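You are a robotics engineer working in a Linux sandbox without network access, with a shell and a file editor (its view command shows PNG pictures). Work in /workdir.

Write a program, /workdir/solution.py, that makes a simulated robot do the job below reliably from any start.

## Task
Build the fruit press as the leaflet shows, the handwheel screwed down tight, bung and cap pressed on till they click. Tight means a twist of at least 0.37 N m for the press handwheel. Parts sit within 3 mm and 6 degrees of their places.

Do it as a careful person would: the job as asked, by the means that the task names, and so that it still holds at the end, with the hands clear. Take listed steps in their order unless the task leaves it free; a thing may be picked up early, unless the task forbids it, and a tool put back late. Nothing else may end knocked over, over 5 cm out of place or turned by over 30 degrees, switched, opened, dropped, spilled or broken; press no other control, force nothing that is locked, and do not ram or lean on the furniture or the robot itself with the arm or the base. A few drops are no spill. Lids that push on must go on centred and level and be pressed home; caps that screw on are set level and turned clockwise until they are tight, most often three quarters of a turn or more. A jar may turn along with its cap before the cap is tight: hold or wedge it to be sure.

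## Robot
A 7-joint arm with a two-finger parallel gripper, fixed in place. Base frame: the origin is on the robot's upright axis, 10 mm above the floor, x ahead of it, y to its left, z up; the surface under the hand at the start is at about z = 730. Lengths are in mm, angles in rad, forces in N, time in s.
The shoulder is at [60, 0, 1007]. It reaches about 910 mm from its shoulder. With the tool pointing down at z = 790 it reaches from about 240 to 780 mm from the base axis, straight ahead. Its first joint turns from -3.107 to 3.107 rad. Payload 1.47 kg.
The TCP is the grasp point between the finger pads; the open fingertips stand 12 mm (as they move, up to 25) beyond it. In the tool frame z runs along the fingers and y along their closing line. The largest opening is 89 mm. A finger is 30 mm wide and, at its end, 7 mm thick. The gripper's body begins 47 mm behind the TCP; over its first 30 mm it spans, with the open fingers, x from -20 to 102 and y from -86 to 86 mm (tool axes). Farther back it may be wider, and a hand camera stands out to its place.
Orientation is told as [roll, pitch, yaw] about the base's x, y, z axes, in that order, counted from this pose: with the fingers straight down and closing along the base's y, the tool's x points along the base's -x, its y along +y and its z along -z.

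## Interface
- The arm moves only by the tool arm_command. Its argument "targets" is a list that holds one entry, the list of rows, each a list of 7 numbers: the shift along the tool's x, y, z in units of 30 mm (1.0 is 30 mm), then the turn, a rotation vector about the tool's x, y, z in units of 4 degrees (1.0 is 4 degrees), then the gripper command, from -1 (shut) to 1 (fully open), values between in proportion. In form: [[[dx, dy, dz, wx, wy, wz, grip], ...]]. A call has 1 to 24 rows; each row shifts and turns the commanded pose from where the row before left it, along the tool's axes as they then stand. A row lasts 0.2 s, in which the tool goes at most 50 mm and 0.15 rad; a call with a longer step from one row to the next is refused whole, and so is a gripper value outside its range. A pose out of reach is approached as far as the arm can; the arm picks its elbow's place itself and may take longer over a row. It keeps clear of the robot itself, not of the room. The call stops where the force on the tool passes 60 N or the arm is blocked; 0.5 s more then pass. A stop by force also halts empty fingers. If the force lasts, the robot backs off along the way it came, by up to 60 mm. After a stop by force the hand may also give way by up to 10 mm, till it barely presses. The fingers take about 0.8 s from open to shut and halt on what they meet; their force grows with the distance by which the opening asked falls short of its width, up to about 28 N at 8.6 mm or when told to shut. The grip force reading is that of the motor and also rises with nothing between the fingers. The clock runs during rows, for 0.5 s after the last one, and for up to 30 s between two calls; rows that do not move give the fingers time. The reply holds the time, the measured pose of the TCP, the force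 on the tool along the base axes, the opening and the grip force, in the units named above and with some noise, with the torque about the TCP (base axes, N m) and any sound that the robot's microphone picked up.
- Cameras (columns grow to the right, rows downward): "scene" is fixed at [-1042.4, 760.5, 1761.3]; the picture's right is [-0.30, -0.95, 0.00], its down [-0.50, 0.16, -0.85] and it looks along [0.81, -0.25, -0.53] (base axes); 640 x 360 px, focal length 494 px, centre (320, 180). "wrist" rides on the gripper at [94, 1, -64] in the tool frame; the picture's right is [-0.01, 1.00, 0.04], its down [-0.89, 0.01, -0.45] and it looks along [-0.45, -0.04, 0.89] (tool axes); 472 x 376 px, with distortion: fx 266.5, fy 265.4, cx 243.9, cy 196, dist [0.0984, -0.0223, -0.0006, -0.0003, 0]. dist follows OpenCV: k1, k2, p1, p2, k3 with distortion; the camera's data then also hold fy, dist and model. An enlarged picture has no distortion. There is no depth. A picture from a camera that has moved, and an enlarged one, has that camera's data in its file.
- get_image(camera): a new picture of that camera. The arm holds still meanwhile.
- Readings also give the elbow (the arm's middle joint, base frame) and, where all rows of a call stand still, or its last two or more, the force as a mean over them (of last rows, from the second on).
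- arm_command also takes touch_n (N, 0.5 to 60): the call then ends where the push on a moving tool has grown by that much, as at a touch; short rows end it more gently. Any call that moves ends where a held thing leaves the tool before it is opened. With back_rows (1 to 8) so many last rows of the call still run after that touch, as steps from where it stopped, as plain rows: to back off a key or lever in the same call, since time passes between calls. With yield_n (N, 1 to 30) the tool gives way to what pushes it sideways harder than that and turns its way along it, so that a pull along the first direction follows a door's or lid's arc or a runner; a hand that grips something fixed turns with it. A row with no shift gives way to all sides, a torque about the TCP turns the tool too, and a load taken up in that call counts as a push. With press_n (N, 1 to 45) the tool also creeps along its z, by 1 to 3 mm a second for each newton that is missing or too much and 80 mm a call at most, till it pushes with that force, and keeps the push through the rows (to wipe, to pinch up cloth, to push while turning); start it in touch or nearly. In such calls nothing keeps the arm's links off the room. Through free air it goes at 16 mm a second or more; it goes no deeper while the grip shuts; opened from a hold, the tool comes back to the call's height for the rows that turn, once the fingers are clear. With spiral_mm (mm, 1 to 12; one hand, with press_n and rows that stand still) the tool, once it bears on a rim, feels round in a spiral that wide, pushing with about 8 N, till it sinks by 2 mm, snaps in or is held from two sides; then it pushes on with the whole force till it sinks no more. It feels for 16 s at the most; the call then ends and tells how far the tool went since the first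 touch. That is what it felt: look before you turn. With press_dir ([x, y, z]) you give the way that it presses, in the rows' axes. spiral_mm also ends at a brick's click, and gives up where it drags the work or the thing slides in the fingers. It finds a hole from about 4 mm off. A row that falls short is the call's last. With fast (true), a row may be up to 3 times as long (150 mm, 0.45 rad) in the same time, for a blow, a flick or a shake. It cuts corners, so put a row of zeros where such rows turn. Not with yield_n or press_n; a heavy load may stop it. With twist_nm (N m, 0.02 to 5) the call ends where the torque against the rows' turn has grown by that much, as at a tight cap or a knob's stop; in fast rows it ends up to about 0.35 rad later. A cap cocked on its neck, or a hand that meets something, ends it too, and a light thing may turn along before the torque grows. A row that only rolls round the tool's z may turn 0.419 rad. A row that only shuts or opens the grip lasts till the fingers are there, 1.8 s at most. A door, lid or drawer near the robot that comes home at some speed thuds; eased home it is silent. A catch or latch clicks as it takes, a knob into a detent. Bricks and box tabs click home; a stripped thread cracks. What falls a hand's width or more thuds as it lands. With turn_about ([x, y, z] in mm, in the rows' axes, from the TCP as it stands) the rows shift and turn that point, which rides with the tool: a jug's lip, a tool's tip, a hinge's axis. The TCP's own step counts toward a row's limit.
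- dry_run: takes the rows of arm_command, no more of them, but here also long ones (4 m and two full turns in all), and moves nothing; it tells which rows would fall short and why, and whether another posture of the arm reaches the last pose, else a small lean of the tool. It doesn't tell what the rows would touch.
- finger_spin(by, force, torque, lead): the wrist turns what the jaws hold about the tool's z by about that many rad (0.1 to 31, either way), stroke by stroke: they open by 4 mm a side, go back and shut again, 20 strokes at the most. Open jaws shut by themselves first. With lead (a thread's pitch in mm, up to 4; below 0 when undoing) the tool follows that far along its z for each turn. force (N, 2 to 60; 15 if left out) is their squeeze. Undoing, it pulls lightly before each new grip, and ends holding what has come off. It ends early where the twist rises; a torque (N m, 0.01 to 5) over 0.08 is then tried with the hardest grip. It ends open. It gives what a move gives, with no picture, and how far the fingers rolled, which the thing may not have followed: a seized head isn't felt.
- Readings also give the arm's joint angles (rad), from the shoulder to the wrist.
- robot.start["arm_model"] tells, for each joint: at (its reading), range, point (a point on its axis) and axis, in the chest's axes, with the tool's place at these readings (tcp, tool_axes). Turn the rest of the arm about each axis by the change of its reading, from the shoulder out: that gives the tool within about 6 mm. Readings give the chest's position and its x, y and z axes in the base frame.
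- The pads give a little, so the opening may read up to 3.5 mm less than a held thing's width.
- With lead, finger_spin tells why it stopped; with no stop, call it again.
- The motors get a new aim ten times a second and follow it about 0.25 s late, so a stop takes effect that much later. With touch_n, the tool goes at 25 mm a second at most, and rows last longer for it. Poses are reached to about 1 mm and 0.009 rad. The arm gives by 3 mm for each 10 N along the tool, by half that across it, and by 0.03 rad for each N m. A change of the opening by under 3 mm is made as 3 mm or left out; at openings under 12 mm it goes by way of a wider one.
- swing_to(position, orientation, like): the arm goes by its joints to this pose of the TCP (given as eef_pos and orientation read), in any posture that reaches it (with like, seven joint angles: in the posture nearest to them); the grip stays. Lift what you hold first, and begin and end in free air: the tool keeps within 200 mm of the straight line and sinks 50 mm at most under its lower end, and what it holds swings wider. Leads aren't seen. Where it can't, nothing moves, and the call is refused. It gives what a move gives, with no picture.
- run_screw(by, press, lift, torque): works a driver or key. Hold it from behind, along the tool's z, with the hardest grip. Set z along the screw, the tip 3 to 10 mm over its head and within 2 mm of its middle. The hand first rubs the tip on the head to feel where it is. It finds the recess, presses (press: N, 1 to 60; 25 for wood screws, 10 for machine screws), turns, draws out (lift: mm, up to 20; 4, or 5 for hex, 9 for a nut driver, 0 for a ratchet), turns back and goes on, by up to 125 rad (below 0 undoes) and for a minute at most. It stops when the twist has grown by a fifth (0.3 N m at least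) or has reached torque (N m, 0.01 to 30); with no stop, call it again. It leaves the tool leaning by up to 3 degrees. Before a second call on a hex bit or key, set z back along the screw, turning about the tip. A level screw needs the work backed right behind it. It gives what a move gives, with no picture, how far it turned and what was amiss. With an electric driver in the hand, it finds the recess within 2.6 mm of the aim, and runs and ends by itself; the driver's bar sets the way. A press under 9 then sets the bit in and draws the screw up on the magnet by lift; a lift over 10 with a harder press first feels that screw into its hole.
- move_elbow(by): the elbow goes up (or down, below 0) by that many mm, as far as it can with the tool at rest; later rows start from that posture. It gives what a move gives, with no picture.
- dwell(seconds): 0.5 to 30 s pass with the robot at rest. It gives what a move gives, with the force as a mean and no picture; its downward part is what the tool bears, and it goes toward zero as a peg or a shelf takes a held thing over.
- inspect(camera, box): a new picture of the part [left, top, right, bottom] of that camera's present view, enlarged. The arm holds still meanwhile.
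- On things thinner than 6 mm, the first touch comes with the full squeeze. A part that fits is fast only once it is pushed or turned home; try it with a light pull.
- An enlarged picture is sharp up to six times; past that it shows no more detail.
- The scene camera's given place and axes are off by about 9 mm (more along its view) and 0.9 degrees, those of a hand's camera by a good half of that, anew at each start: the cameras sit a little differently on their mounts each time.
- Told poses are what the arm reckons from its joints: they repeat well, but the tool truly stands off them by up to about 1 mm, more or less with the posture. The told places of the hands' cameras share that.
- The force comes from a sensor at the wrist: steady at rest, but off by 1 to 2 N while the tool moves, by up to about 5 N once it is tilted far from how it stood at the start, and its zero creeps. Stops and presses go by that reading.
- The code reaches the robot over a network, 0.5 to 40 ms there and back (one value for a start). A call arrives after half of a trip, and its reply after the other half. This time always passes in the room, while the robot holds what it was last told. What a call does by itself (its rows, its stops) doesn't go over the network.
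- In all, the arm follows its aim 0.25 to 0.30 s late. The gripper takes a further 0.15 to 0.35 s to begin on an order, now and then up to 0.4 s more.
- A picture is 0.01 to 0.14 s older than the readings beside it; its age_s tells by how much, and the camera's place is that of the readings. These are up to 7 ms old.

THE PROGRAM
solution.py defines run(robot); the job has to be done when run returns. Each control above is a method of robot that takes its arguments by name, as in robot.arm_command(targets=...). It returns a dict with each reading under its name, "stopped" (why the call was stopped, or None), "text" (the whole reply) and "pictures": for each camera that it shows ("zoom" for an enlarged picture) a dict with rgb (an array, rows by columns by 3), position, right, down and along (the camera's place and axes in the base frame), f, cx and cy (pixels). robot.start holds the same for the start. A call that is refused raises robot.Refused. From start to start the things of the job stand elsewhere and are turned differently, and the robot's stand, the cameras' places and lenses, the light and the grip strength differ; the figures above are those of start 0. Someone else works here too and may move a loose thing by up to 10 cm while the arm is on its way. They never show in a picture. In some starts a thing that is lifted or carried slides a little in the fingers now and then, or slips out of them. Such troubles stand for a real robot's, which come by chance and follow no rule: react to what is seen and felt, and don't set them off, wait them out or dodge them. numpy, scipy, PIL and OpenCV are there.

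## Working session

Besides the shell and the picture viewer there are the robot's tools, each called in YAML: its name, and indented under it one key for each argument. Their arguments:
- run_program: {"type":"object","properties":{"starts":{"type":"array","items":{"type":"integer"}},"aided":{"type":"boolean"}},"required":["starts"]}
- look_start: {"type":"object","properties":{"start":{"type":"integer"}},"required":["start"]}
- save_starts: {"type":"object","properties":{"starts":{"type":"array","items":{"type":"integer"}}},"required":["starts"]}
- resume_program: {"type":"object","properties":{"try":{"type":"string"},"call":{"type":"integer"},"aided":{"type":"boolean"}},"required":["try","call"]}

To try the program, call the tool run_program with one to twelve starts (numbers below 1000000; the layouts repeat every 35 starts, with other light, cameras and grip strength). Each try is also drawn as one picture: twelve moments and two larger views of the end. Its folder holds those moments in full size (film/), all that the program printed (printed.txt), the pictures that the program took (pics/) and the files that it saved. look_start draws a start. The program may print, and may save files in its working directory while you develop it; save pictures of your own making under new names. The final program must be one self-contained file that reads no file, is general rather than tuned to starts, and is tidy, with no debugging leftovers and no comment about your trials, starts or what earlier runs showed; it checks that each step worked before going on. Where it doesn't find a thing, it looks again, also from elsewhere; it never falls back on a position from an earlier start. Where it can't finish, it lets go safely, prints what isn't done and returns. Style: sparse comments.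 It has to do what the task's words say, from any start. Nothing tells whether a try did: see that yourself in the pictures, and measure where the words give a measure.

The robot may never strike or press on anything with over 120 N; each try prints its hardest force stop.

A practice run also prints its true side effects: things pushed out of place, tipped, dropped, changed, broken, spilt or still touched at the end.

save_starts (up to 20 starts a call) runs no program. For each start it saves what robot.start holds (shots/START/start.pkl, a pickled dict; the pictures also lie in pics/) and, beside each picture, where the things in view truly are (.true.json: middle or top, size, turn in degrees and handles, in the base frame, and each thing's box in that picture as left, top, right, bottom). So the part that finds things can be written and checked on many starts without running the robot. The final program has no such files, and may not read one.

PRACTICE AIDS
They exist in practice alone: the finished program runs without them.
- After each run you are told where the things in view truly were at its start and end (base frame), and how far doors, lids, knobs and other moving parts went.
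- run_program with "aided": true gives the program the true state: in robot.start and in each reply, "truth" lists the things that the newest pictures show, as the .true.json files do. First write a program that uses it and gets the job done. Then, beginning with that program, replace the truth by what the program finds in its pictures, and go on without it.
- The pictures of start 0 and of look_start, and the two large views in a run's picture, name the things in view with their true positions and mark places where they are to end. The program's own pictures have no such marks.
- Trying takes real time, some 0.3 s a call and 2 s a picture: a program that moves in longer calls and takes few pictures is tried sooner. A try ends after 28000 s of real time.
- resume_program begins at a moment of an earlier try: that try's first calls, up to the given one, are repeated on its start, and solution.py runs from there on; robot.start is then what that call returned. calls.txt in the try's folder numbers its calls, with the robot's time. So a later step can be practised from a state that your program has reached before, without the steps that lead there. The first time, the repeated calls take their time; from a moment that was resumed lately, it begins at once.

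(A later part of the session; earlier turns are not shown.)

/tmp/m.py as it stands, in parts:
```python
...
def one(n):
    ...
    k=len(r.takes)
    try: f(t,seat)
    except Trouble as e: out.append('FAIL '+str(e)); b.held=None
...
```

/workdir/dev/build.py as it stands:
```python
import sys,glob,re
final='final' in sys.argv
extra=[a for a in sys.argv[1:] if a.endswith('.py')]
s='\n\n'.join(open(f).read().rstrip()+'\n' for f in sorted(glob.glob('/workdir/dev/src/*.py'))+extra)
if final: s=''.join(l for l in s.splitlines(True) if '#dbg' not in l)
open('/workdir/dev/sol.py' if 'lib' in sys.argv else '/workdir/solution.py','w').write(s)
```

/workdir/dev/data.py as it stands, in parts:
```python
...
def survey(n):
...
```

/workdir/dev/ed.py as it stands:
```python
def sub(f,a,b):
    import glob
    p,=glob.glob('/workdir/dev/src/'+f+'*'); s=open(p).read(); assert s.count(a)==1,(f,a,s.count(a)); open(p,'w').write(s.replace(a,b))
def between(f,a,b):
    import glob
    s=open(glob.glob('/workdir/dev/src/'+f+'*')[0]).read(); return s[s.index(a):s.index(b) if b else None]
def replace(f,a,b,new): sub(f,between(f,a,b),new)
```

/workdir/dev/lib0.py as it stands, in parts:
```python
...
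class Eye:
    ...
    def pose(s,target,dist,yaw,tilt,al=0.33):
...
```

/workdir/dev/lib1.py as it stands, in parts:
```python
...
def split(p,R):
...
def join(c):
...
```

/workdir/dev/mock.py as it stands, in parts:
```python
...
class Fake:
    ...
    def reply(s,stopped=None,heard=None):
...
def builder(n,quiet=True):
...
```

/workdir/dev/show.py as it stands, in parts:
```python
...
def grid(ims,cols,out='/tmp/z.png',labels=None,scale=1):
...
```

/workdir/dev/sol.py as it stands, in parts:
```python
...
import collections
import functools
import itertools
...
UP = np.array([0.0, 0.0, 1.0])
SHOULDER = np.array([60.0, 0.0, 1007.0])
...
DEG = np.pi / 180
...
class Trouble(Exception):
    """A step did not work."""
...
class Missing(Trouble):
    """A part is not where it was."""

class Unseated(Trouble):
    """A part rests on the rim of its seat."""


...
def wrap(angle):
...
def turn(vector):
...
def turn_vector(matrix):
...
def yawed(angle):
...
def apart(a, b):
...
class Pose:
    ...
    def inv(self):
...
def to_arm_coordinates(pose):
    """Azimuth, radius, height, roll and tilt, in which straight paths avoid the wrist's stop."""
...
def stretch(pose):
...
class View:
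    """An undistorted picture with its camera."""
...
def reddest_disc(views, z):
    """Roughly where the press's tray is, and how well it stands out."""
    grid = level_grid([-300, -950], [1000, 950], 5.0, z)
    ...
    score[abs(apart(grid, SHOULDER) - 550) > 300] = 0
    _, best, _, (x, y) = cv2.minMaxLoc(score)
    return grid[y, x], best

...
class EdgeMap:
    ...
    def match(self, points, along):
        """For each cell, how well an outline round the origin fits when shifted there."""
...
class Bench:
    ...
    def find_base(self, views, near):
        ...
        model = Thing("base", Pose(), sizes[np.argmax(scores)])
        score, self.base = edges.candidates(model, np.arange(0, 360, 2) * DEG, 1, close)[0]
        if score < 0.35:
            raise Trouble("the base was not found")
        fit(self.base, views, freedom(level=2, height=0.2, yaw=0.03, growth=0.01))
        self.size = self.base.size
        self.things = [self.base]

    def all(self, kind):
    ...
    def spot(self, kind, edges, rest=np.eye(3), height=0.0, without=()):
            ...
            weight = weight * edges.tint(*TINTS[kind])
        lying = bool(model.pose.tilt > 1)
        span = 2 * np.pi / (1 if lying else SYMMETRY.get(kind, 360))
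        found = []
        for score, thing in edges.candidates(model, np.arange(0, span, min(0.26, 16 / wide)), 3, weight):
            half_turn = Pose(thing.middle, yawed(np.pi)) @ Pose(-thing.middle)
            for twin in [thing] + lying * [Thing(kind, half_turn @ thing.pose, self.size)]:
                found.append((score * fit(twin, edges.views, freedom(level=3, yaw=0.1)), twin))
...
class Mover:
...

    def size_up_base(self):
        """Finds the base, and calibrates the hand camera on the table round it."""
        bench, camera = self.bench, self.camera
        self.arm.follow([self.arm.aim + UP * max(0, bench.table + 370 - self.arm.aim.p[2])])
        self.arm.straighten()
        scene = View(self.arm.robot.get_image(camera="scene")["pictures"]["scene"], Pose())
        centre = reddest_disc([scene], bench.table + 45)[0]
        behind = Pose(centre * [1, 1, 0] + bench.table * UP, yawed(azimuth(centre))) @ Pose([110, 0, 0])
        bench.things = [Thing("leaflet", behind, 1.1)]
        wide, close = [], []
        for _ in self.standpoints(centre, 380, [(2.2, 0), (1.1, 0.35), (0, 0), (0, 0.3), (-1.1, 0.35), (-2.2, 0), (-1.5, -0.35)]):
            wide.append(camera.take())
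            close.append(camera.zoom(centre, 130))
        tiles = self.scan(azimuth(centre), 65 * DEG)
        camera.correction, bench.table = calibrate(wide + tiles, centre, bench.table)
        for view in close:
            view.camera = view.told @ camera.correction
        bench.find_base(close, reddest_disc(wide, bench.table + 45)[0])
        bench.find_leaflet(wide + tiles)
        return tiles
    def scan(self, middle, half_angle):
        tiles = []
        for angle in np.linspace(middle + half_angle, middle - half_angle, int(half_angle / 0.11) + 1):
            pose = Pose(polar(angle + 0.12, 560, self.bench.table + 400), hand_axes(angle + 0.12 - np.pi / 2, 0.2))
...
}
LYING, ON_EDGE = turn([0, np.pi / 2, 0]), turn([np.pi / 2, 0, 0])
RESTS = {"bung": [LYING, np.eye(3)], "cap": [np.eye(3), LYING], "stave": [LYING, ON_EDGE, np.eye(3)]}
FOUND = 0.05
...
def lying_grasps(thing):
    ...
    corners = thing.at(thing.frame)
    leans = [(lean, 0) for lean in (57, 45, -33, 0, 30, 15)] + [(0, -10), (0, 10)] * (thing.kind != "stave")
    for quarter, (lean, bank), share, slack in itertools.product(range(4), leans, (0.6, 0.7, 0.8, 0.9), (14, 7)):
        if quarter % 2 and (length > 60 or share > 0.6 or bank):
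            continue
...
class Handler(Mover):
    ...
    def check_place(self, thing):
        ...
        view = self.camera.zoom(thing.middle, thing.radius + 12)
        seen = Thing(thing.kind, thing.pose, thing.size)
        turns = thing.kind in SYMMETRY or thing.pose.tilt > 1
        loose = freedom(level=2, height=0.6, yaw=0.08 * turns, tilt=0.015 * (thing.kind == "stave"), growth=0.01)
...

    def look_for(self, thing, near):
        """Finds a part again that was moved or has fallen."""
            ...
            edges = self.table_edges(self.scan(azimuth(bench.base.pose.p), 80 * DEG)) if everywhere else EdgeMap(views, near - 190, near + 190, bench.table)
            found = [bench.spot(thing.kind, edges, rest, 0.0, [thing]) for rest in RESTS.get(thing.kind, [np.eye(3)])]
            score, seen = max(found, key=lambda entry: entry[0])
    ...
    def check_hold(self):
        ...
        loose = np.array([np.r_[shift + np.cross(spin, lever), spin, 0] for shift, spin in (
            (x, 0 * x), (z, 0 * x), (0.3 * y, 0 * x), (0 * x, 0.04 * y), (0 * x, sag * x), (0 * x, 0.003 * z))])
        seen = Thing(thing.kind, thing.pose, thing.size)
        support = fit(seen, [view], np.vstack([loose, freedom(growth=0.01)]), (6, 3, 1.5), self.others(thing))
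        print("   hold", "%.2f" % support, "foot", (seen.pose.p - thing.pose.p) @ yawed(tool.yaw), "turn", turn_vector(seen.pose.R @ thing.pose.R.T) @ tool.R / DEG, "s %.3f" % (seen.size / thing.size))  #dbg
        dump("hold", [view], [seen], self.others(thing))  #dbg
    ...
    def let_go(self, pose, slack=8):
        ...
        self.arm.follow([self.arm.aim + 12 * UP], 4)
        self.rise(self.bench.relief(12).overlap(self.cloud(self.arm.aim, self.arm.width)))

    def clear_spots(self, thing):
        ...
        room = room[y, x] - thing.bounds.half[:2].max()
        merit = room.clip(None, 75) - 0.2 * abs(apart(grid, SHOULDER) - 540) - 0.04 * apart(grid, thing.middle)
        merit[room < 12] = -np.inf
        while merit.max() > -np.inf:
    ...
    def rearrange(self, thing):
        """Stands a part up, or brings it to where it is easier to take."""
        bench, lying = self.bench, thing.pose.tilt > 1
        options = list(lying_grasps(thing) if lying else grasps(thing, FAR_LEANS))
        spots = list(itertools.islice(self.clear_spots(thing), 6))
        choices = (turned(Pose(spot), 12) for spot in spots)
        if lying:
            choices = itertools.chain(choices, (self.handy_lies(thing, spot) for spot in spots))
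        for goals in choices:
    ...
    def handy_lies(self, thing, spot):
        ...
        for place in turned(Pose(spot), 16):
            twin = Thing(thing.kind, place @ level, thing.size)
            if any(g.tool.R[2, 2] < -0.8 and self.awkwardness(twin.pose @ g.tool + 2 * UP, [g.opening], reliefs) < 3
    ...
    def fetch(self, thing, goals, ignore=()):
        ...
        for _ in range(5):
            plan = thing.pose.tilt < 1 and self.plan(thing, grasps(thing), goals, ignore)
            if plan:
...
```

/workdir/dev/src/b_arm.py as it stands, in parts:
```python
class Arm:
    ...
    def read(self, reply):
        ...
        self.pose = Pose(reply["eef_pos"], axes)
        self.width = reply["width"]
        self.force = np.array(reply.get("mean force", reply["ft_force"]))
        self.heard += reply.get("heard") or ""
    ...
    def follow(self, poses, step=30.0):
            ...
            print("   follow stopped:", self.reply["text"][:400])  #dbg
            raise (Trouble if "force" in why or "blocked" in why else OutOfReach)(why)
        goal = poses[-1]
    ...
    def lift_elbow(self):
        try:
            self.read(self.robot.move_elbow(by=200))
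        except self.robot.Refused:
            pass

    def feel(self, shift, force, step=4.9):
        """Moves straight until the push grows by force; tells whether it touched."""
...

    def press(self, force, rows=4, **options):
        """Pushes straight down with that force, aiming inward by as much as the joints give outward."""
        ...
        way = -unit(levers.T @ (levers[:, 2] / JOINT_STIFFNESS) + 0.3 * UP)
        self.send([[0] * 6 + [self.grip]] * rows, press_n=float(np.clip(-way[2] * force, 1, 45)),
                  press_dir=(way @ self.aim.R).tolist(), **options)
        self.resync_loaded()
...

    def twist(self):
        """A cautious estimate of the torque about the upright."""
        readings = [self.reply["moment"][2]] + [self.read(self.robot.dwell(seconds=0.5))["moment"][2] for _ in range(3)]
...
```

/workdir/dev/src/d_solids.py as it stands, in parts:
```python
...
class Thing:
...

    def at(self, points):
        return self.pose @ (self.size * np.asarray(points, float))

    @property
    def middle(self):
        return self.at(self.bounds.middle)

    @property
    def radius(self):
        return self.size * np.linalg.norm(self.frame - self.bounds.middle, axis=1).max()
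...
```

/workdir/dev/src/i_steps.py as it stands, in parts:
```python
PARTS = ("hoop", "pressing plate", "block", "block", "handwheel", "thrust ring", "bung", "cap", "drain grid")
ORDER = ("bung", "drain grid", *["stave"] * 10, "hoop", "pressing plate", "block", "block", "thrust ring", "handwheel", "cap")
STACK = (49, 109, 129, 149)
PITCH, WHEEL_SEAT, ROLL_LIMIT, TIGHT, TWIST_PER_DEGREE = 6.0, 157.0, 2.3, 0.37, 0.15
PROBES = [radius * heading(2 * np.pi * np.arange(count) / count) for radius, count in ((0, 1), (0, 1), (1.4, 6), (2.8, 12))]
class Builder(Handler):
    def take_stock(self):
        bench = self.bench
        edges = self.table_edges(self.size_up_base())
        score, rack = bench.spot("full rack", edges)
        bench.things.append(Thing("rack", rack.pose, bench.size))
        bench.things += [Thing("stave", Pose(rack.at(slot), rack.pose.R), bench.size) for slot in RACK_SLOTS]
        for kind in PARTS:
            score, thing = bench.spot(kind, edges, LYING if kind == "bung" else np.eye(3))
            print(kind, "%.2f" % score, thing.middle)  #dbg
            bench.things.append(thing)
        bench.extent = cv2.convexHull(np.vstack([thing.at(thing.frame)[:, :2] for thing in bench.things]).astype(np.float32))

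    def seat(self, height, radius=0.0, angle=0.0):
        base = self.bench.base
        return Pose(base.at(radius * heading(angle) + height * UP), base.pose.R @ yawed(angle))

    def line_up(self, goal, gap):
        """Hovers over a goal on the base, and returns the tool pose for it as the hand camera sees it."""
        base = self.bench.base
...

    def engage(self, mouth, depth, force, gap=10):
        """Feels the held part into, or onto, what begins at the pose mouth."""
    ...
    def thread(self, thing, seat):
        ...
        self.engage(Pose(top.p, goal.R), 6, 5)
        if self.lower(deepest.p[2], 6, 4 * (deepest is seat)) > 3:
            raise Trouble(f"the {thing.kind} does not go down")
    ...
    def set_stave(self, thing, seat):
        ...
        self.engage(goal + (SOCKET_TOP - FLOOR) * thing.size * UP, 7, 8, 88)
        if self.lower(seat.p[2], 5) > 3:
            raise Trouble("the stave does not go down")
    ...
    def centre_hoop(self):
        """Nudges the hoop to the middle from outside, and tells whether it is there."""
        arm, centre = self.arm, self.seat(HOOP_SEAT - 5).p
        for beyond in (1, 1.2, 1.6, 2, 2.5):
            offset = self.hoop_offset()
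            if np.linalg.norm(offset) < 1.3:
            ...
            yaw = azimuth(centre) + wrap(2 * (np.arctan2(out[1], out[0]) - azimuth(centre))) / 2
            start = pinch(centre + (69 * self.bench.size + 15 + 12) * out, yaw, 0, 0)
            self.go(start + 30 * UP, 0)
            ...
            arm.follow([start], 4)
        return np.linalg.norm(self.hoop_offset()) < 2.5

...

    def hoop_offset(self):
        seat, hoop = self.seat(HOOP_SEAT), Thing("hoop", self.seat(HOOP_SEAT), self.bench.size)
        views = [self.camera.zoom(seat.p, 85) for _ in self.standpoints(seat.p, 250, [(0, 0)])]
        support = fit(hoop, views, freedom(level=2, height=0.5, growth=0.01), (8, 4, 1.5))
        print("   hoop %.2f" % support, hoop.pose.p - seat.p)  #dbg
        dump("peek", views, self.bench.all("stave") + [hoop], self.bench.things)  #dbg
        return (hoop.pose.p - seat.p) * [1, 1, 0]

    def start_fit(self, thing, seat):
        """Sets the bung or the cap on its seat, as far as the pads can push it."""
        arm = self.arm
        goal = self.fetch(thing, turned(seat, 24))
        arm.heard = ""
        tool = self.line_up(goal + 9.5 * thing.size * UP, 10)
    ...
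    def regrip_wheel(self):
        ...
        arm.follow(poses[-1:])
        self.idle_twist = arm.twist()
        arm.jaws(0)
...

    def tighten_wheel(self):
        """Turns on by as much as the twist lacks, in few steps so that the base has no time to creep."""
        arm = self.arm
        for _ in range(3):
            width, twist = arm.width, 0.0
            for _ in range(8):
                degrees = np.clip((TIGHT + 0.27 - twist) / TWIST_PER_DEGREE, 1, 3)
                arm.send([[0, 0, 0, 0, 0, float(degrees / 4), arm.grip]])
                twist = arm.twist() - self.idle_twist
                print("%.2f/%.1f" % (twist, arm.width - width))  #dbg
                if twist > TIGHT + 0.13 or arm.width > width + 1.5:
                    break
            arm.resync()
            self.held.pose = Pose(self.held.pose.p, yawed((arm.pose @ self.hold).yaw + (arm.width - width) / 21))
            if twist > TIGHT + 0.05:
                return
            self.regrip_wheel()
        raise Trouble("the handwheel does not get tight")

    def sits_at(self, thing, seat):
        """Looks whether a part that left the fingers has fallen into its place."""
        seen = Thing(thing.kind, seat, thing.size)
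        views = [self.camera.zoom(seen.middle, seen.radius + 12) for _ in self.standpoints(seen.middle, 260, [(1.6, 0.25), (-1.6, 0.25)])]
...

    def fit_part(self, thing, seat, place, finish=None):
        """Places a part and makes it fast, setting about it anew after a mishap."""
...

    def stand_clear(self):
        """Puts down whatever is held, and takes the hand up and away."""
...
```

```bash
cd /workdir; cat > /tmp/p.py <<'E'
import sys; sys.path.insert(0,'/workdir/dev')
from ed import *
replace('b_','\n    def twist(self):',None,'')
sub('b_','''        self.width = reply["width"]
''','''        self.width, self.twist = reply["width"], reply["moment"][2]
''')
sub('b_','def press(self, force, rows=4, **options):','def press(self, force, rows=4, roll=0.0):')
sub('b_','''        self.send([[0] * 6 + [self.grip]] * rows, press_n=float(np.clip(-way[2] * force, 1, 45)),
                  press_dir=(way @ self.aim.R).tolist(), **options)''','''        self.send([[0, 0, 0, 0, 0, float(roll / rows / (4 * DEG)), self.grip]] * rows,
                  press_n=float(np.clip(-way[2] * force, 1, 45)), press_dir=(way @ self.aim.R).tolist())''')
sub('i_','self.idle_twist = arm.twist()','self.idle_twist = arm.twist')
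replace('i_','    def tighten_wheel(','    def sits_at(','''    def tighten_wheel(self):
        """Turns on briskly till the twist holds, bearing down so that the base keeps its grip on the table."""
        arm = self.arm
        for force in (10, 14, 18):
            width, twists = arm.width, [0, 0, 0]
            arm.press(force)
            z = arm.pose.p[2]  #dbg
            for _ in range(8):
                arm.press(force, 1, np.clip((TIGHT + 0.3 - twists[-1]) / WIND_UP, 0.2 * DEG, 3.5 * DEG))
                twists = twists[1:] + [arm.twist - self.idle_twist]
                print("%.2f/%.1f/%.0fN/%.1f" % (twists[-1], arm.width - width, arm.force[2], arm.pose.p[2] - z), end=" ")  #dbg
                if min(twists) > TIGHT + 0.1 or arm.width > width + 1.5:
                    break
            print("tight", arm.reply["t"])  #dbg
            arm.ease()
            self.held.pose = Pose(self.held.pose.p, yawed((arm.pose @ self.hold).yaw + (arm.width - width) / 21))
            if np.median(twists) > TIGHT + 0.06:
                return
            self.regrip_wheel()
        raise Trouble("the handwheel does not get tight")

''')
sub('i_','PITCH, WHEEL_SEAT, ROLL_LIMIT, TIGHT, TWIST_PER_DEGREE = 6.0, 157.0, 2.3, 0.37, 0.15','PITCH, WHEEL_SEAT, ROLL_LIMIT = 6.0, 157.0, 2.3\nTIGHT, WIND_UP = 0.37, 8.5  # N m, and N m per rad once the handwheel bears')
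E
python3 /tmp/p.py; cat > dev/e16.py <<'E'
def run(robot):
    import os
    n=os.getcwd().split('start')[-1].split('_')[0]
    b=load_state(robot,f'/workdir/runs/042_start{n}/s17.pkl'); a=b.arm; B=b.bench
    w,seat,*_=list(b.steps())[17]
    b.fit_part(w,seat,b.start_wheel); b.screw_wheel(w,seat)
    b.stand_clear()
    print(' '*3000)
E
python3 dev/build.py dev/e16.py && python3 -c "import solution"
```

```text
(no output)
```

resume_program:
  try: "042_start13"
  call: 683

```text
start 13: the program ran to its end; ended at 1096 s after 111 calls; force stops 0; side effects: none; picture: runs/047_start13/film.png
truly, at the start (base frame, mm): oak stave middle [378.0, 535.0, 787.0], turned -173.0 degrees; oak stave middle [383.0, 496.0, 787.0], turned -173.0 degrees; oak stave middle [387.0, 456.0, 787.0], turned -173.0 degrees; oak stave middle [392.0, 417.0, 787.0], turned -173.0 degrees; oak stave middle [396.0, 378.0, 787.0], turned -173.0 degrees; oak stave middle [438.0, 542.0, 787.0], turned -173.0 degrees; oak stave middle [442.0, 503.0, 787.0], turned -173.0 degrees; oak stave middle [447.0, 463.0, 787.0], turned -173.0 degrees; oak stave middle [451.0, 424.0, 787.0], turned -173.0 degrees; oak stave middle [456.0, 385.0, 787.0], turned -173.0 degrees; basket hoop middle [413.0, -104.0, 749.0], turned -37.0 degrees; drain grid middle [448.0, -242.0, 747.0], turned -27.0 degrees; pressing plate middle [624.0, 16.0, 768.0], turned -157.0 degrees; pressing block middle [547.0, -350.0, 749.0], turned 138.0 degrees; pressing block middle [308.0, 572.0, 749.0], turned -45.0 degrees; thrust ring middle [340.0, 163.0, 743.0], turned 10.0 degrees
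truly, at the end (base frame, mm): oak stave middle [510.0, 201.0, 814.0], turned -113.0 degrees; oak stave middle [564.0, 233.0, 814.0], turned 175.0 degrees; oak stave middle [612.0, 192.0, 814.0], turned -78.0 degrees; oak stave middle [587.0, 134.0, 814.0], turned -150.0 degrees; oak stave middle [525.0, 140.0, 814.0], turned 138.0 degrees; oak stave middle [532.0, 226.0, 814.0], turned -149.0 degrees; oak stave middle [595.0, 220.0, 814.0], turned 139.0 degrees; oak stave middle [609.0, 159.0, 814.0], turned -113.0 degrees; oak stave middle [555.0, 127.0, 814.0], turned 175.0 degrees; oak stave middle [508.0, 168.0, 814.0], turned -79.0 degrees; basket hoop middle [560.0, 180.0, 849.0], turned -25.0 degrees; pressing plate middle [559.0, 180.0, 815.0], turned -145.0 degrees; pressing block middle [560.0, 181.0, 871.0], turned 52.0 degrees; pressing block middle [559.0, 180.0, 852.0], turned 57.0 degrees; thrust ring middle [559.0, 180.0, 884.0], turned -11.0 degrees; press handwheel middle [560.0, 180.0, 896.0], turned -22.0 degrees
```

```bash
cd /workdir && grep -v "^ *$" runs/047_start13/printed.txt | tr -s ' ' | awk '/STOPPED/{p=1} p' | grep -v "plan" | cut -c1-230 | head -20
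```

```text
 STOPPED 1079.8 stopped in row 4: the torque grew by the amount asked; the commanded pose is now the measu [560.1 179.5 913.1] ['run', 'screw_wheel', 'screw_down', 'turn_wheel', 'send']
 turn 85 156.3 [-0.2 -0.3 -0.7] [-1.4 0.9 1.5] -0.25
0.70/0.0/10N/0.0 0.46/0.0/9N/0.0 0.83/0.0/11N/-0.3 0.52/0.0/9N/-0.3 0.55/0.0/10N/-0.4 tight 1084.8
 untwist [0.18, 0.232, 0.178, 1.859, -0.045, 1.051, -0.267]
```

```bash
cd /workdir; python3 - <<'E'
import sys; sys.path.insert(0,'/workdir/dev')
from ed import *
sub('i_','if min(twists) > TIGHT + 0.1 or','if np.median(twists) > TIGHT + 0.13 or')
E
python3 dev/build.py lib; cat > /tmp/q.py <<'E'
import sys; sys.path.insert(0,'/workdir/dev')
from mock import *
ims=[]
for n in (15,27):
    b,r=builder(n); B=b.bench; t,seat,*_=next(b.steps())
    print(n,'seat',to_arm_coordinates(seat)[:3],'leaflet',B.things[1].pose.inv()@seat.p,'bung r',apart(t.middle,SHOULDER),B.size)
    up=Thing('bung',seat,B.size); g=list(grasps(up))[::2]
    for name,th in (('base',B.things[:1]),('leaf',B.things[1:2])):
        R=Relief(th,B.table,0); print(name,[round(R.overlap(b.cloud(seat@x.tool,x.width,x.width+7))) for x in g])
    wide,zoom,tiles,c,z=survey(n)
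    c=(seat.p if n==15 else t.middle); hw=170
    R=B.relief(0); x,y=(c[:2]-Relief.LOW).astype(int); h=R.heights[y-hw:y+hw,x-hw:x+hw]-B.table
    ims.append(cv2.applyColorMap((np.sqrt(h/300)*255).clip(0,255).astype(np.uint8),cv2.COLORMAP_TURBO)[...,::-1]); print(c)
grid(ims,2)
E
python3 /tmp/q.py
```

```text
15 seat [ -0.2 531.8 775.5] leaflet [-270.5  -85.3   32.3] bung r 752.344195663311 0.9554754142766436
base [-2, -2, -2, -2, -2, -2, -2, -2, -2, -2, -2, 34, 37, 33, -2, -2, -2, -2, -2, -2, -2, -2, -2, -2]
leaf [-50, -50, -50, -50, -50, -50, -50, -50, -50, -50, -50, -50, -50, -50, -50, -50, -50, -50, -50, -50, -50, -50, -50, -50]
[ 578.9 -116.   775.5]
27 seat [  0.7 519.4 767.7] leaflet [-211.7  -94.7   32.4] bung r 719.9191127183453 0.959905272846193
base [-2, -2, -2, -2, -2, -2, -2, -2, -2, -2, -2, 45, 45, 45, -2, -2, -2, -2, -2, -2, -2, -2, -2, -2]
leaf [-51, -51, -51, -51, -51, -51, -51, -51, -51, -51, -51, -51, -51, -51, -51, -51, -51, -51, -51, -51, -51, -51, -51, -51]
[587.7 489.7 745. ]
```

View /tmp/z.png

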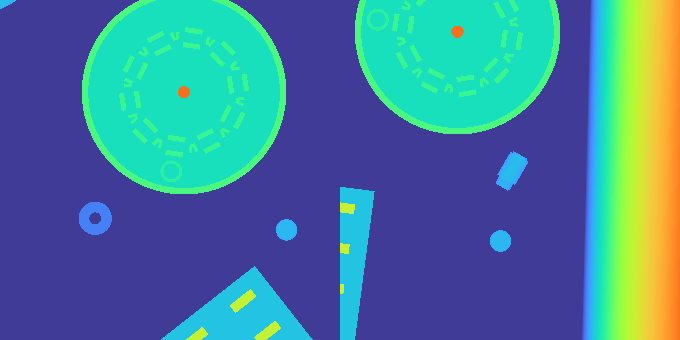

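```bash
cd /workdir && cat > /tmp/q.py <<'E'
import sys; sys.path.insert(0,'/workdir/dev')
from mock import *
b,r=builder(27); B=b.bench; t,seat,*_=next(b.steps()); R=B.relief(0,[t])
for g in list(lying_grasps(t))[1::2]:
    P=t.pose@g.tool; c=to_arm_coordinates(P); o=R.overlap(b.cloud(P,g.width,g.opening))
    if stretch(P)<655: print(c,round(stretch(P)),round(o,1),round(g.cost,1))
print([ (round(apart(s,SHOULDER)),s) for s in itertools.islice(b.clear_spots(t),6)])
E
python3 /tmp/q.py
```

```text
[  0.7 718.8 766.6  -1.8   0.6  -0.1] 627 35.1 2.8
[  0.7 718.1 766.6  -1.8   0.6  -0.1] 627 35.1 3.1
[  0.7 717.3 766.6  -1.8   0.6  -0.1] 627 35.1 3.4
[  0.7 716.6 766.6  -1.8   0.6  -0.1] 627 35.1 3.7
[  0.7 719.1 762.5  -1.8   0.   -0. ] 643 -0.7 2.8
[  0.7 718.3 762.5  -1.8   0.   -0. ] 642 -0.7 3.1
[  0.7 717.6 762.5  -1.8   0.   -0. ] 642 5.6 3.4
[  0.7 716.8 762.5  -1.8   0.   -0. ] 641 5.8 3.7
[  0.7 715.6 765.5  -1.8  -0.   -0.2] 599 9.8 4.8
[  0.7 714.8 765.5  -1.8  -0.   -0.2] 598 9.8 5.1
[  0.7 714.  765.5  -1.8  -0.   -0.2] 597 9.8 5.4
[  0.7 713.2 765.5  -1.8  -0.   -0.2] 597 9.8 5.7
[  0.8 707.9 762.9  -0.2  -0.2  -1. ] 496 27.3 5.8
[  0.8 713.4 765.   -0.2  -0.2  -0.8] 504 19.5 5.8
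[  0.7 719.9 761.5  -0.2   0.   -0. ] 644 -0.7 5.8
[  0.7 720.6 765.7  -0.2  -0.1  -0.5] 538 8.6 5.8
[  0.7 722.3 763.   -0.2  -0.1  -0.3] 587 0.9 5.8
[  0.7 716.4 763.5   1.4   1.   -0.2] 637 44.2 2.8
[  0.7 715.6 763.5   1.4   1.   -0.2] 638 45.8 3.1
[  0.7 714.9 763.5   1.4   1.   -0.2] 638 49.3 3.4
[  0.7 714.3 763.5   1.4   1.   -0.2] 638 52.7 3.7
[  0.7 717.5 765.7   1.4   0.8  -0.2] 630 19.5 2.8
[  0.7 716.8 765.7   1.4   0.8  -0.2] 630 19.5 3.1
[  0.7 716.1 765.7   1.4   0.8  -0.2] 630 19.5 3.4
[  0.7 715.4 765.7   1.4   0.8  -0.2] 630 19.5 3.7
[  0.7 719.1 762.5   1.4   0.   -0. ] 643 -0.7 2.8
[  0.7 718.3 762.5   1.4   0.   -0. ] 642 -0.7 3.1
[  0.7 717.6 762.5   1.4   0.   -0. ] 642 5.6 3.4
[  0.7 716.8 762.5   1.4   0.   -0. ] 641 5.8 3.7
[  0.7 719.2 766.6   1.4   0.5  -0.1] 627 12.2 2.8
[  0.7 718.4 766.6   1.4   0.5  -0.1] 627 12.2 3.1
[  0.7 717.6 766.6   1.4   0.5  -0.1] 627 12.4 3.4
[  0.7 716.9 766.6   1.4   0.5  -0.1] 627 12.4 3.7
[  0.7 719.6 764.    1.3   0.3  -0.1] 632 0.8 2.8
[  0.7 718.8 764.    1.4   0.3  -0.1] 632 5.5 3.1
[  0.7 718.  764.    1.4   0.3  -0.1] 631 9.1 3.4
[  0.7 717.3 764.    1.4   0.3  -0.1] 631 9.2 3.7
[  0.7 715.6 765.5   1.4  -0.   -0.2] 599 9.8 4.8
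[  0.7 714.8 765.5   1.4  -0.   -0.2] 598 9.8 5.1
[  0.7 714.  765.5   1.4  -0.   -0.2] 597 9.8 5.4
[  0.7 713.2 765.5   1.4  -0.   -0.2] 597 9.8 5.7
[  0.7 719.2 765.7   2.9  -0.1  -0.6] 530 35.6 5.8
[  0.7 719.9 761.5   2.9   0.   -0. ] 644 -0.7 5.8
[(505, array([354. , 410.2, 735.3])), (535, array([594. , -24.8, 735.3])), (551, array([579. , 185.2, 735.3])), (436, array([339. , 335.2, 735.3])), (467, array([489. , 185.2, 735.3])), (625, array([684. ,  35.2, 735.3]))]
```

```bash
cd /workdir && grep -l "left the tool\|thud" runs/*/printed.txt; grep -h -B3 -A3 "left the tool" runs/0[2-4]*/printed.txt | cut -c1-210 | head -60; ls runs | awk -F_ '$1>=19{printf "%s ",$0}'
```

```text
runs/011_start1/printed.txt
runs/014_start1/printed.txt
019_start9 020_start0 021_start0 022_start0 023_start0 024_start0 025_start0 026_start0 027_start13 027_start17 027_start4 027_start5 028_start13 029_start13 030_start13 031_start13 032_start13 033_start13 034_start13 035_start13 036_start13 037_start4 038_start4 039_start4 040_start4 041_start4 042_start1 042_start13 042_start17 042_start4 043_start13 044_start13 045_start13 046_start13 047_start13 
```

```bash
cd /workdir && grep -h -B4 -A3 "left the tool\|thud" runs/011_start1/printed.txt runs/014_start1/printed.txt | cut -c1-260 | head -40; grep -h "^   hold" runs/042_start1/printed.txt | awk '{$1="";print}' | cut -c1-60 | sed -n '1,12p'
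```

```text
top at [ -0.5   0.3 119.9]
rel [609.1, -34.1, 889.7] F [0.4, -0.2, 0.4] M [0.01, 0.09, 0.0] w 33.6 {}
grip [428.2, 206.9, 849.2] F [0.5, -0.3, 0.5] M [0.07, 0.1, 0.01] w 10.0 {}
lift [428.3, 206.6, 889.0] F [0.5, -0.2, -0.1] M [0.03, 0.09, -0.01] w 10.4 {}
None [507.0, 100.3, 1060.3] F [0.2, -0.3, 0.4] M [0.02, 0.03, 0.0] w 0.0 {'stopped': 'stopped in row 18: the held thing left the tool; the command', 'heard': 'thud'}
0 [-16.9 -15.  -15.4]
grip [443.7, 247.7, 849.5] F [0.1, -0.4, 0.6] M [0.07, 0.06, 0.02] w 10.4 {}
lift [443.4, 247.3, 890.1] F [0.2, -0.5, 0.1] M [0.08, 0.06, 0.02] w 10.4 {}
--
grip [520.6, -260.0, 776.8] F [0.0, -0.1, 0.3] M [-0.01, 0.0, 0.01] w 52.4 {}
lift [520.6, -260.1, 816.4] F [-0.1, 0.1, -1.4] M [-0.01, -0.01, 0.0] w 52.4 {}
wheel [614.6, -34.3, 999.0] F [0.5, 0.3, 0.7] M [-0.01, -0.01, 0.01] w 52.0 {'stopped': 'stopped in row 4: the force on the tool changed by as much a'}
[ 4.5  0.  48.1]
spin [614.4, -35.4, 995.9] F [-0.1, 0.2, 0.3] M [-0.03, -0.01, 0.01] w 0.0 {'stopped': 'the grip shut on nothing', 'heard': 'thud, thud, thud', 'fingers rolled': 2.793, 'strokes': 2}
grip [566.6, 95.9, 783.8] F [-0.5, 0.0, 5.3] M [0.05, 0.05, 0.0] w 21.6 {}
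lift [565.6, 96.5, 819.9] F [0.1, 0.2, 0.1] M [-0.03, 0.02, 0.01] w 21.6 {}
cap [610.6, -34.9, 976.4] F [-0.2, 0.0, 0.8] M [0.0, 0.01, 0.01] w 21.6 {'stopped': 'stopped in row 11: the force on the tool changed by as much '}
 0.66 foot [-0.7 0.1 0.1] turn [-0. 0.5 0. ] s 0.996
 0.46 foot [ 0.6 -0.1 -0.4] turn [-0. 2.2 0. ] s 0.995
 0.61 foot [-1. 0.3 0.2] turn [ 0. -1.3 0. ] s 1.001
 0.58 foot [ 0.3 0.1 -0.1] turn [0. 0.2 0. ] s 1.001
 0.61 foot [ 0.5 0.2 -1.3] turn [ 0. -0.1 0. ] s 0.992
 0.64 foot [-0.7 0. 0. ] turn [-0. -1.1 -0. ] s 1.000
 0.63 foot [-0.2 -0.1 -0.1] turn [-0. -1.4 0. ] s 1.002
 0.60 foot [-1. 0.1 0.2] turn [ 0. -2. -0.] s 1.002
 0.57 foot [ 0.3 0.4 -0.2] turn [0. 0.8 0. ] s 1.000
 0.60 foot [ 0.1 -0.1 0.1] turn [-0. 0.5 -0. ] s 0.999
 0.60 foot [-0. -0.1 0. ] turn [-0. -1. -0.] s 1.004
 0.63 foot [ 0.3 -0.1 -1.1] turn [-0. -1.6 -0. ] s 0.996
```

```bash
cd /workdir && cat > /tmp/p.py <<'E'
import sys; sys.path.insert(0,'/workdir/dev')
from ed import *
sub('a_','''class Unseated(Trouble):''','''class BaseMoved(Trouble):
    """The base is not where it was."""


class Unseated(Trouble):''')
sub('b_','''raise (Trouble if "force" in why or "blocked" in why else OutOfReach)(why)''','''raise (Trouble if "force" in why else OutOfReach)(why)''')
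sub('c_','''    """Roughly where the press's tray is, and how well it stands out."""''','''    """Roughly where the press's tray is."""''')
sub('c_','''    _, best, _, (x, y) = cv2.minMaxLoc(score)
    return grid[y, x], best''','''    x, y = cv2.minMaxLoc(score)[3]
    return grid[y, x]''')
sub('d_','''    def at(self, points):''','''    def copy(self, pose=None):
        return Thing(self.kind, pose or self.pose, self.size)

    def end_for_end(self):
        return self.copy(Pose(self.middle, yawed(np.pi)) @ Pose(-self.middle) @ self.pose)

    def at(self, points):''')
sub('d_','''    @property
    def radius(self):''','''    @property
    def lying(self):
        return bool(self.pose.tilt > 0.6)

    @property
    def radius(self):''')
sub('f_','''        score, self.base = edges.candidates(model, np.arange(0, 360, 2) * DEG, 1, close)[0]
        if score < 0.35:
            raise Trouble("the base was not found")
        fit(self.base, views, freedom(level=2, height=0.2, yaw=0.03, growth=0.01))
        self.size = self.base.size
        self.things = [self.base]
''','''        score, base = edges.candidates(model, np.arange(0, 360, 2) * DEG, 1, close)[0]
        print("   find_base %.2f" % score)  #dbg
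        if score < 0.25:
            raise Trouble("the base was not found")
        fit(base, views, freedom(level=2, height=0.2, yaw=0.03, growth=0.01))
        return base

    def move_base(self, change):
        """Moves the base, and what is on it."""
        for thing in [thing for thing in self.things if apart(thing.pose.p, self.base.pose.p) < 100 * self.size]:
            thing.pose = change @ thing.pose
''')
sub('f_','''        lying = bool(model.pose.tilt > 1)
        span = 2 * np.pi / (1 if lying else''','''        span = 2 * np.pi / (1 if model.lying else''')
sub('f_','''            half_turn = Pose(thing.middle, yawed(np.pi)) @ Pose(-thing.middle)
            for twin in [thing] + lying * [Thing(kind, half_turn @ thing.pose, self.size)]:''','''            for twin in [thing] + model.lying * [thing.end_for_end()]:''')
replace('g_','    def size_up_base(self):','        behind =','''    def size_up_base(self):
        """Finds the base from the fixed camera, or else by a sweep of the hand camera."""
        rim = self.bench.table + 45
        self.arm.follow([self.arm.aim + UP * max(0, rim + 325 - self.arm.aim.p[2])])
        self.arm.straighten()
        scene = View(self.arm.robot.get_image(camera="scene")["pictures"]["scene"], Pose())
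        try:
            return self.survey(reddest_disc([scene], rim))
        except Trouble:
            self.go_neutral()
            return self.survey(reddest_disc(self.scan(0.0, 80 * DEG), rim))

    def survey(self, centre):
        """Calibrates the hand camera on the table round the base, and returns views of the whole table."""
        bench, camera = self.bench, self.camera
''')
sub('g_','''        bench.find_base(close, reddest_disc(wide, bench.table + 45)[0])
''','''        bench.base = bench.find_base(close, reddest_disc(wide, bench.table + 45))
        bench.size, bench.things = bench.base.size, [bench.base]
''')
sub('g_','''        for angle in np.linspace(middle + half_angle, middle - half_angle, int(half_angle / 0.11) + 1):''','''        left, right = np.clip([middle + half_angle, middle - half_angle], -1.8, 1.8)
        for angle in np.linspace(left, right, int((left - right) / 0.22) + 1):''')
sub('h_','''(57, 45, -33, 0, 30, 15)] + [(0, -10), (0, 10)] * (thing.kind != "stave")''','''(57, 45, -33, 0, 30, 15, 6)] + [(0, bank) for bank in (-10, -3, 3, 10)]''')
sub('h_','''        if quarter % 2 and (length > 60 or share > 0.6 or bank):''','''        if quarter % 2 and (length > 60 or share > 0.6 or bank) or length > 60 and abs(bank) > 3:''')
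replace('h_','        seen = Thing(thing.kind, thing.pose, thing.size)\n        turns','    def look_for(','''        seen, twin = thing.copy(), thing.end_for_end()
        turns = thing.kind in SYMMETRY or thing.lying
        loose = freedom(level=2, height=0.6, yaw=0.08 * turns, tilt=0.015 * (thing.kind == "stave"), growth=0.01)
        support = fit(seen, [view], loose, (7, 3, 1.5), self.others(thing))
        print("   check", thing.kind, "%.2f" % support, seen.middle - thing.middle, "yaw %.1f tilt %.1f s %.3f" % (np.linalg.norm(turn_vector(seen.pose.R @ thing.pose.R.T)) / DEG, seen.pose.tilt / DEG, seen.size / thing.size), "twin %.2f" % fit(twin.copy(), [view], loose, (7, 3, 1.5), self.others(thing)) if thing.lying else "")  #dbg
        dump("check", [view], [seen], self.others(thing))  #dbg
        if support < (0.15 if thing.faint else 0.36):
            raise Missing(f"the {thing.kind} does not show where it was")
        if thing.lying and fit(twin, [view], loose, (7, 3, 1.5), self.others(thing)) > support + 0.03:
            thing.pose = thing.end_for_end().pose
            raise Trouble(f"the {thing.kind} lies the other way round")
        thing.pose = Pose(thing.pose.p, seen.pose.R)
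        thing.pose += (seen.middle - thing.middle) * [1, 1, 0]

''')
sub('h_','''            (x, 0 * x), (z, 0 * x), (0.3 * y, 0 * x), (0 * x, 0.04 * y), (0 * x, sag * x), (0 * x, 0.003 * z))])
        seen = Thing(thing.kind, thing.pose, thing.size)
        support = fit(seen, [view], np.vstack([loose, freedom(growth=0.01)]), (6, 3, 1.5), self.others(thing))
''','''            (x, 0 * x), (z, 0 * x), (0 * x, 0.04 * y), (0.3 * y, 0 * x), (0 * x, sag * x), (0 * x, 0.003 * z))])
        loose = np.vstack([loose, freedom(growth=0.01)])
        seen, slid = thing.copy(), thing.copy()
        support = fit(seen, [view], loose, (6, 3, 1.5), self.others(thing))
        loose[:3] *= 4
        if fit(slid, [view], loose, (16, 7, 3, 1.5), self.others(thing)) > support + 0.04:
            seen = slid
            print("   SLID")  #dbg
''')
sub('h_','''        self.rise(self.bench.relief(12).overlap(self.cloud(self.arm.aim, self.arm.width)))
''','''        with contextlib.suppress(OutOfReach):
            self.rise(self.bench.relief(12).overlap(self.cloud(self.arm.aim, self.arm.width)))
''')
sub('a_','import functools','import contextlib\nimport functools')
sub('b_','''        try:
            self.read(self.robot.move_elbow(by=200))
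        except self.robot.Refused:
            pass
''','''        with contextlib.suppress(self.robot.Refused):
            self.read(self.robot.move_elbow(by=200))
''')
sub('h_','''        merit = room.clip(None, 75) - 0.2 * abs(apart(grid, SHOULDER) - 540) - 0.04 * apart(grid, thing.middle)
        merit[room < 12] = -np.inf''','''        awkward = abs(apart(grid, SHOULDER) - 530)
        merit = room.clip(None, 75) - 0.2 * awkward - 0.04 * apart(grid, thing.middle)
        merit[(room < 12) | (awkward > 165)] = -np.inf''')
sub('h_','''        bench, lying = self.bench, thing.pose.tilt > 1
        options = list(lying_grasps(thing) if lying else''','''        options = list(lying_grasps(thing) if thing.lying else''')
sub('h_','        if lying:\n','        if thing.lying:\n')
sub('h_','twin = Thing(thing.kind, place @ level, thing.size)','twin = thing.copy(place @ level)')
sub('h_','plan = thing.pose.tilt < 1 and','plan = not thing.lying and')
replace('i_','    def take_stock(','    def seat(','''    def take_stock(self):
        """Finds every part, and has a closer look at those that show faintly."""
        bench, doubtful = self.bench, []
        edges = self.table_edges(self.size_up_base())
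        for kind in PARTS:
            score, thing = bench.spot(kind, edges, RESTS.get(kind, UPRIGHT)[0])
            print(kind, "%.2f" % score, thing.middle)  #dbg
            bench.things.append(thing)
            doubtful += [thing] * bool(score < 1.6 * FOUND)
        for thing in doubtful:
            self.look_for(thing, thing.middle)
        rack, = bench.all("full rack")
        bench.things.remove(rack)
        bench.things.append(Thing("rack", rack.pose, bench.size))
        bench.things += [Thing("stave", Pose(rack.at(slot), rack.pose.R), bench.size) for slot in RACK_SLOTS]
        bench.extent = cv2.convexHull(np.vstack([thing.at(thing.frame)[:, :2] for thing in bench.things]).astype(np.float32))

''')
sub('i_','PARTS = ("hoop",','PARTS = ("full rack", "hoop",')
sub('h_','''LYING, ON_EDGE = turn([0, np.pi / 2, 0]), turn([np.pi / 2, 0, 0])
RESTS = {"bung": [LYING, np.eye(3)], "cap": [np.eye(3), LYING], "stave": [LYING, ON_EDGE, np.eye(3)]}''','''UPRIGHT, LYING, ON_EDGE = [np.eye(3)], [turn([0, np.pi / 2, 0])], [turn([np.pi / 2, 0, 0])]
RESTS = {"bung": LYING + UPRIGHT, "cap": UPRIGHT + LYING, "stave": LYING + ON_EDGE + UPRIGHT}''')
sub('h_','RESTS.get(thing.kind, [np.eye(3)])','RESTS.get(thing.kind, UPRIGHT)')
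replace('i_','    def line_up(','    def engage(','''    def base_shift(self, view):
        """How the base shows in a view against where it is thought to be."""
        base, seen = self.bench.base, self.bench.base.copy()
        support = fit(seen, [view], freedom(level=1.5, height=0.3, yaw=0.004), (5, 2.5, 1.5), self.others(base))
        print("   base", "%.2f" % support, (seen.pose.p - base.pose.p) @ yawed(self.arm.pose.yaw), "%.2f" % (wrap(seen.pose.yaw - base.pose.yaw) / DEG))  #dbg
        dump("base", [view], [seen], self.others(base))  #dbg
        if support < 0.25:
            raise BaseMoved("the base does not show where it was")
        return seen.pose @ base.pose.inv()

    def find_base_again(self):
        bench, near = self.bench, self.seat(FLOOR).p
        views = [self.camera.zoom(near, 220) for _ in self.standpoints(near, 400, [(1.2, 0.3), (0, 0), (-1.2, 0.3)])]
        bench.move_base(bench.find_base(views, reddest_disc(views, bench.table + 45)).pose @ bench.base.pose.inv())

    def line_up(self, goal, gap):
        """Hovers over a goal on the base, and returns the tool pose for it as the hand camera sees it."""
        self.go(goal @ self.hold.inv() + gap * UP)
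        self.check_hold()
        return self.base_shift(self.camera.zoom(self.seat(60).p, 115)) @ goal @ self.hold.inv()

''')
replace('i_','    def hoop_offset(','    def start_fit(','''    def hoop_offset(self):
        """How far the hoop is from the base's middle, and that middle."""
        for _ in self.standpoints(self.seat(HOOP_SEAT).p, 250, [(0, 0), (1.5, 0), (-1.5, 0)]):
            seat = self.base_shift(self.camera.zoom(self.seat(60).p, 115)) @ self.seat(HOOP_SEAT)
            hoop, views = Thing("hoop", seat, self.bench.size), [self.camera.zoom(seat.p, 85)]
            support = fit(hoop, views, freedom(level=2, height=0.5, growth=0.01), (8, 4, 1.5))
            print("   hoop %.2f" % support, hoop.pose.p - seat.p)  #dbg
            dump("peek", views, self.bench.all("stave") + [hoop], self.bench.things)  #dbg
            if support > 0.22:
                return (hoop.pose.p - seat.p) * [1, 1, 0], seat.p
        raise Missing("the hoop does not show on the staves")

''')
sub('i_','''        arm, centre = self.arm, self.seat(HOOP_SEAT - 5).p
        for beyond in (1, 1.2, 1.6, 2, 2.5):
            offset = self.hoop_offset()''','''        arm = self.arm
        for beyond in (1, 1.4, 2, 2.5, 2.5):
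            offset, centre = self.hoop_offset()''')
sub('i_','start = pinch(centre + (69 * self.bench.size + 15 + 12) * out, yaw, 0, 0)','start = pinch(centre - 5 * UP + (69 * self.bench.size + 15 + 12) * out, yaw, 0, 0)')
sub('i_','np.linalg.norm(self.hoop_offset()) < 2.5','np.linalg.norm(self.hoop_offset()[0]) < 2.3')
sub('i_','4 * (deepest is seat)) > 3:','4 * (deepest is seat)) > 5:')
sub('i_','if self.lower(seat.p[2], 5) > 3:','if self.lower(seat.p[2], 5) > 5:')
sub('i_','seen = Thing(thing.kind, seat, thing.size)','seen = thing.copy(seat)')
replace('i_','    def fit_part(','    def stand_clear(','''    def fit_part(self, thing, where, place, finish=None):
        """Places a part and makes it fast, setting about it anew after a mishap."""
        placed, mishap, last_seen = False, None, None
        for _ in range(6):
            try:
                if self.held:
                    self.put_aside()
                if isinstance(mishap, OutOfReach):
                    self.go_neutral()
                if isinstance(mishap, BaseMoved):
                    self.find_base_again()
                seat = self.seat(*where)
                if last_seen is not None:
                    placed = apart(last_seen, seat.p) < 15 and self.sits_at(thing, seat)
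                    if placed:
                        thing.pose = seat
                    else:
                        self.look_for(thing, last_seen)
                    last_seen = None
                if not placed:
                    place(thing, seat)
                    placed = True
                return finish and finish(thing, seat)
            except Trouble as trouble:
                print(f"{thing.kind}: {trouble}")
                mishap = trouble
                if isinstance(trouble, Dropped):
                    self.held, last_seen = None, self.arm.pose @ self.hold @ thing.bounds.middle
                elif isinstance(trouble, Missing):
                    last_seen = thing.middle
                elif isinstance(trouble, Unseated):
                    placed = False
        raise mishap

    def steps(self):
        """For each part in the leaflet's order: the part, its seat, how it is placed and how it is made fast."""
        parts = self.bench.all
        yield parts("bung")[0], (DRAIN_TOP - 9, DRAIN_RADIUS), self.start_fit, self.press_home
        yield parts("drain grid")[0], (FLOOR,), self.thread
        for k, stave in enumerate(parts("stave")):
            yield stave, (FLOOR, SOCKET_RADIUS, k * np.pi / 5), self.set_stave
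        yield parts("hoop")[0], (HOOP_SEAT,), self.set_hoop, self.settle_hoop
        for part, height in zip(parts("pressing plate") + parts("block") + parts("thrust ring"), STACK):
            yield part, (height,), self.thread
        yield parts("handwheel")[0], (SPINDLE_TOP - 8,), self.start_wheel, self.screw_wheel
        yield parts("cap")[0], (SPINDLE_TOP - 10,), self.start_fit, self.press_home

''')
E
python3 /tmp/p.py; python3 dev/build.py lib; cat > /tmp/e.py <<'E'
s=open('/workdir/dev/m.py').read().replace('try: f(t,seat)','try: f(t,b.seat(*seat))'); open('/workdir/dev/m.py','w').write(s)
E
python3 /tmp/e.py; OMP_NUM_THREADS=1 OPENBLAS_NUM_THREADS=1 python3 dev/m.py 2>&1 | cut -d' ' -f1,6- | paste -sd' '
cat > dev/lg.sh <<'E'
#!/bin/bash
# brief log: steps, troubles
for r in "$@"; do python3 /workdir/dev/lg.py $r; done
E
cat > dev/lg.py <<'E'
import sys,re,numpy as np
r=sys.argv[1].split('/')[-1]; L=[re.sub(' +',' ',l).strip() for l in open(f'/workdir/runs/{r}/printed.txt') if l.strip()]
out=[]; step=''; low={}; miss=0; sh=0
def flush():
    global miss
    if miss: out.append(f'{step}:{miss}probes'); miss=0
for l in L:
    w=l.split()
    if re.fullmatch(r'\w+ \d+\.\d',l): flush(); step=f'{w[0]}@{float(w[1]):.0f}'; continue
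    if w[0] in('check','hold','base') and not l.startswith('base:'):
        s=float(re.search(r'\d\.\d\d',l)[0]); low[w[0]]=min(low.get(w[0],(9,'')),(s,step))
        if w[0]=='hold':
            v=[float(x) for x in re.findall(r'-?\d+\.\d*',l)]
            if np.abs(v[1:4]).max()>3.5 or np.abs(v[4:7]).max()>4: out.append(f'{step} {l[:60]}')
    elif w[0]=='probe': miss+='True' in l
    elif w[0] in('plan','grip','down','lower','spread','nudge','turn','regrip','untwist','cal','find_base','felt','started','dry') or re.search(r'^[a-z ]+ 0\.\d\d \[',l) and not step: pass
    elif re.match(r'hoop 0\.',l): v=[float(x) for x in re.findall(r'-?\d+\.\d*',l)]; out.append('o%.1f'%np.hypot(*v[1:3]))
    elif w[0]=='touch': out.append(l[l.find('pressed')+8:] if 'pressed' in l else l)
    elif l.startswith('hoop released'): out.append('rel'+w[3])
    elif 'torque grew' in l or re.match(r'(eef_pos|orientation|ft_force|moment|width|grasp_force|joint|elbow|chest)',l): pass
    elif 'heard snap' in l: out.append('snap')
    elif re.search(r'top \d+\.\d$',l): out.append('top'+w[-1])
    elif ' tight ' in l: out.append('T'+','.join(x.split('/')[0] for x in w[:-2]))
    elif l[0]=='[': pass
    else: flush(); out.append(f'\n  {step} {l[:130]}\n ' if w[0]!='END' else 'END '+l[4:l.find(']')+1])
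flush(); print('==',r,' '.join(f'{k}{s:.2f}({t})' for k,(s,t) in low.items() if s<.4),' '.join(out).replace('\n  \n','\n'))
E
dev/lg.sh 042_start13
```

```text
0 ['bungx3'] 1 ['bungx3', 'handwheelx2'] 2 ['bungx3', 'handwheelx2'] 3 ['bungx3', 'hoopx2', 'handwheelx2'] 4 ['bungx2'] 5 ['bungx2'] 8 ['bungx2'] 7 ['bungx3', 'capx2'] 11 ['bungx2', 'capx2'] 10 ['bungx3'] 12 ['bungx3', 'handwheelx2'] 13 ['bungx2'] 15 ['bungx2'] 14 ['bungx3'] 17 ['bungx2'] 18 ['bungx2'] 19 ['bungx3'] 20 ['bungx3'] 21 ['bungx3'] 22 ['bungx2'] 25 ['bungx2'] 23 ['bungx3', 'stavex2'] 26 ['bungx2'] 27 ['bungx3', 'capx2'] 28 ['bungx3', 'handwheelx2'] 30 ['bungx3'] 31 ['bungx3'] 32 ['bungx2'] 33 ['bungx4', 'stavex2', 'handwheelx2']
== 042_start13  snap top71.7 bung@60:2probes stave@209:5probes stave@365:1probes 
  stave@447 stave: the stave does not go down
  rel4.4 [-0.7 2.6 2.2 2.1] o4.6 o2.0 o1.7 o2.0 o1.2 [1.9 2.4 2.1 2.1] o2.2 o1.7 o1.6 o1.0 
  handwheel@894 handwheel: the fingers did not close on the handwheel
  handwheel@894 look_for handwheel ['0.13'] [511.3 -65.6 748.1] [-68.9 31.4 8.5]
  handwheel@894:8probes 
  handwheel@894 0.10/0.0 0.17/0.0 0.18/0.0 0.12/0.0 0.12/0.0 0.24/0.0 0.27/0.0 0.33/0.0 0.22/0.0 0.16/0.0 0.22/0.0 0.23/0.0 0.36/0.0 0.08/0.0 0.27
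  snap top196.1 END [560.1 180.1 739.6]
```

```bash
cd /workdir; python3 dev/build.py && python3 -c "import solution" && grep -c "" solution.py && ls runs | tail -2; python3 -m pyflakes solution.py 2>&1 | head
```

```text
1699
046_start13
047_start13
python3.13: No module named pyflakes
```

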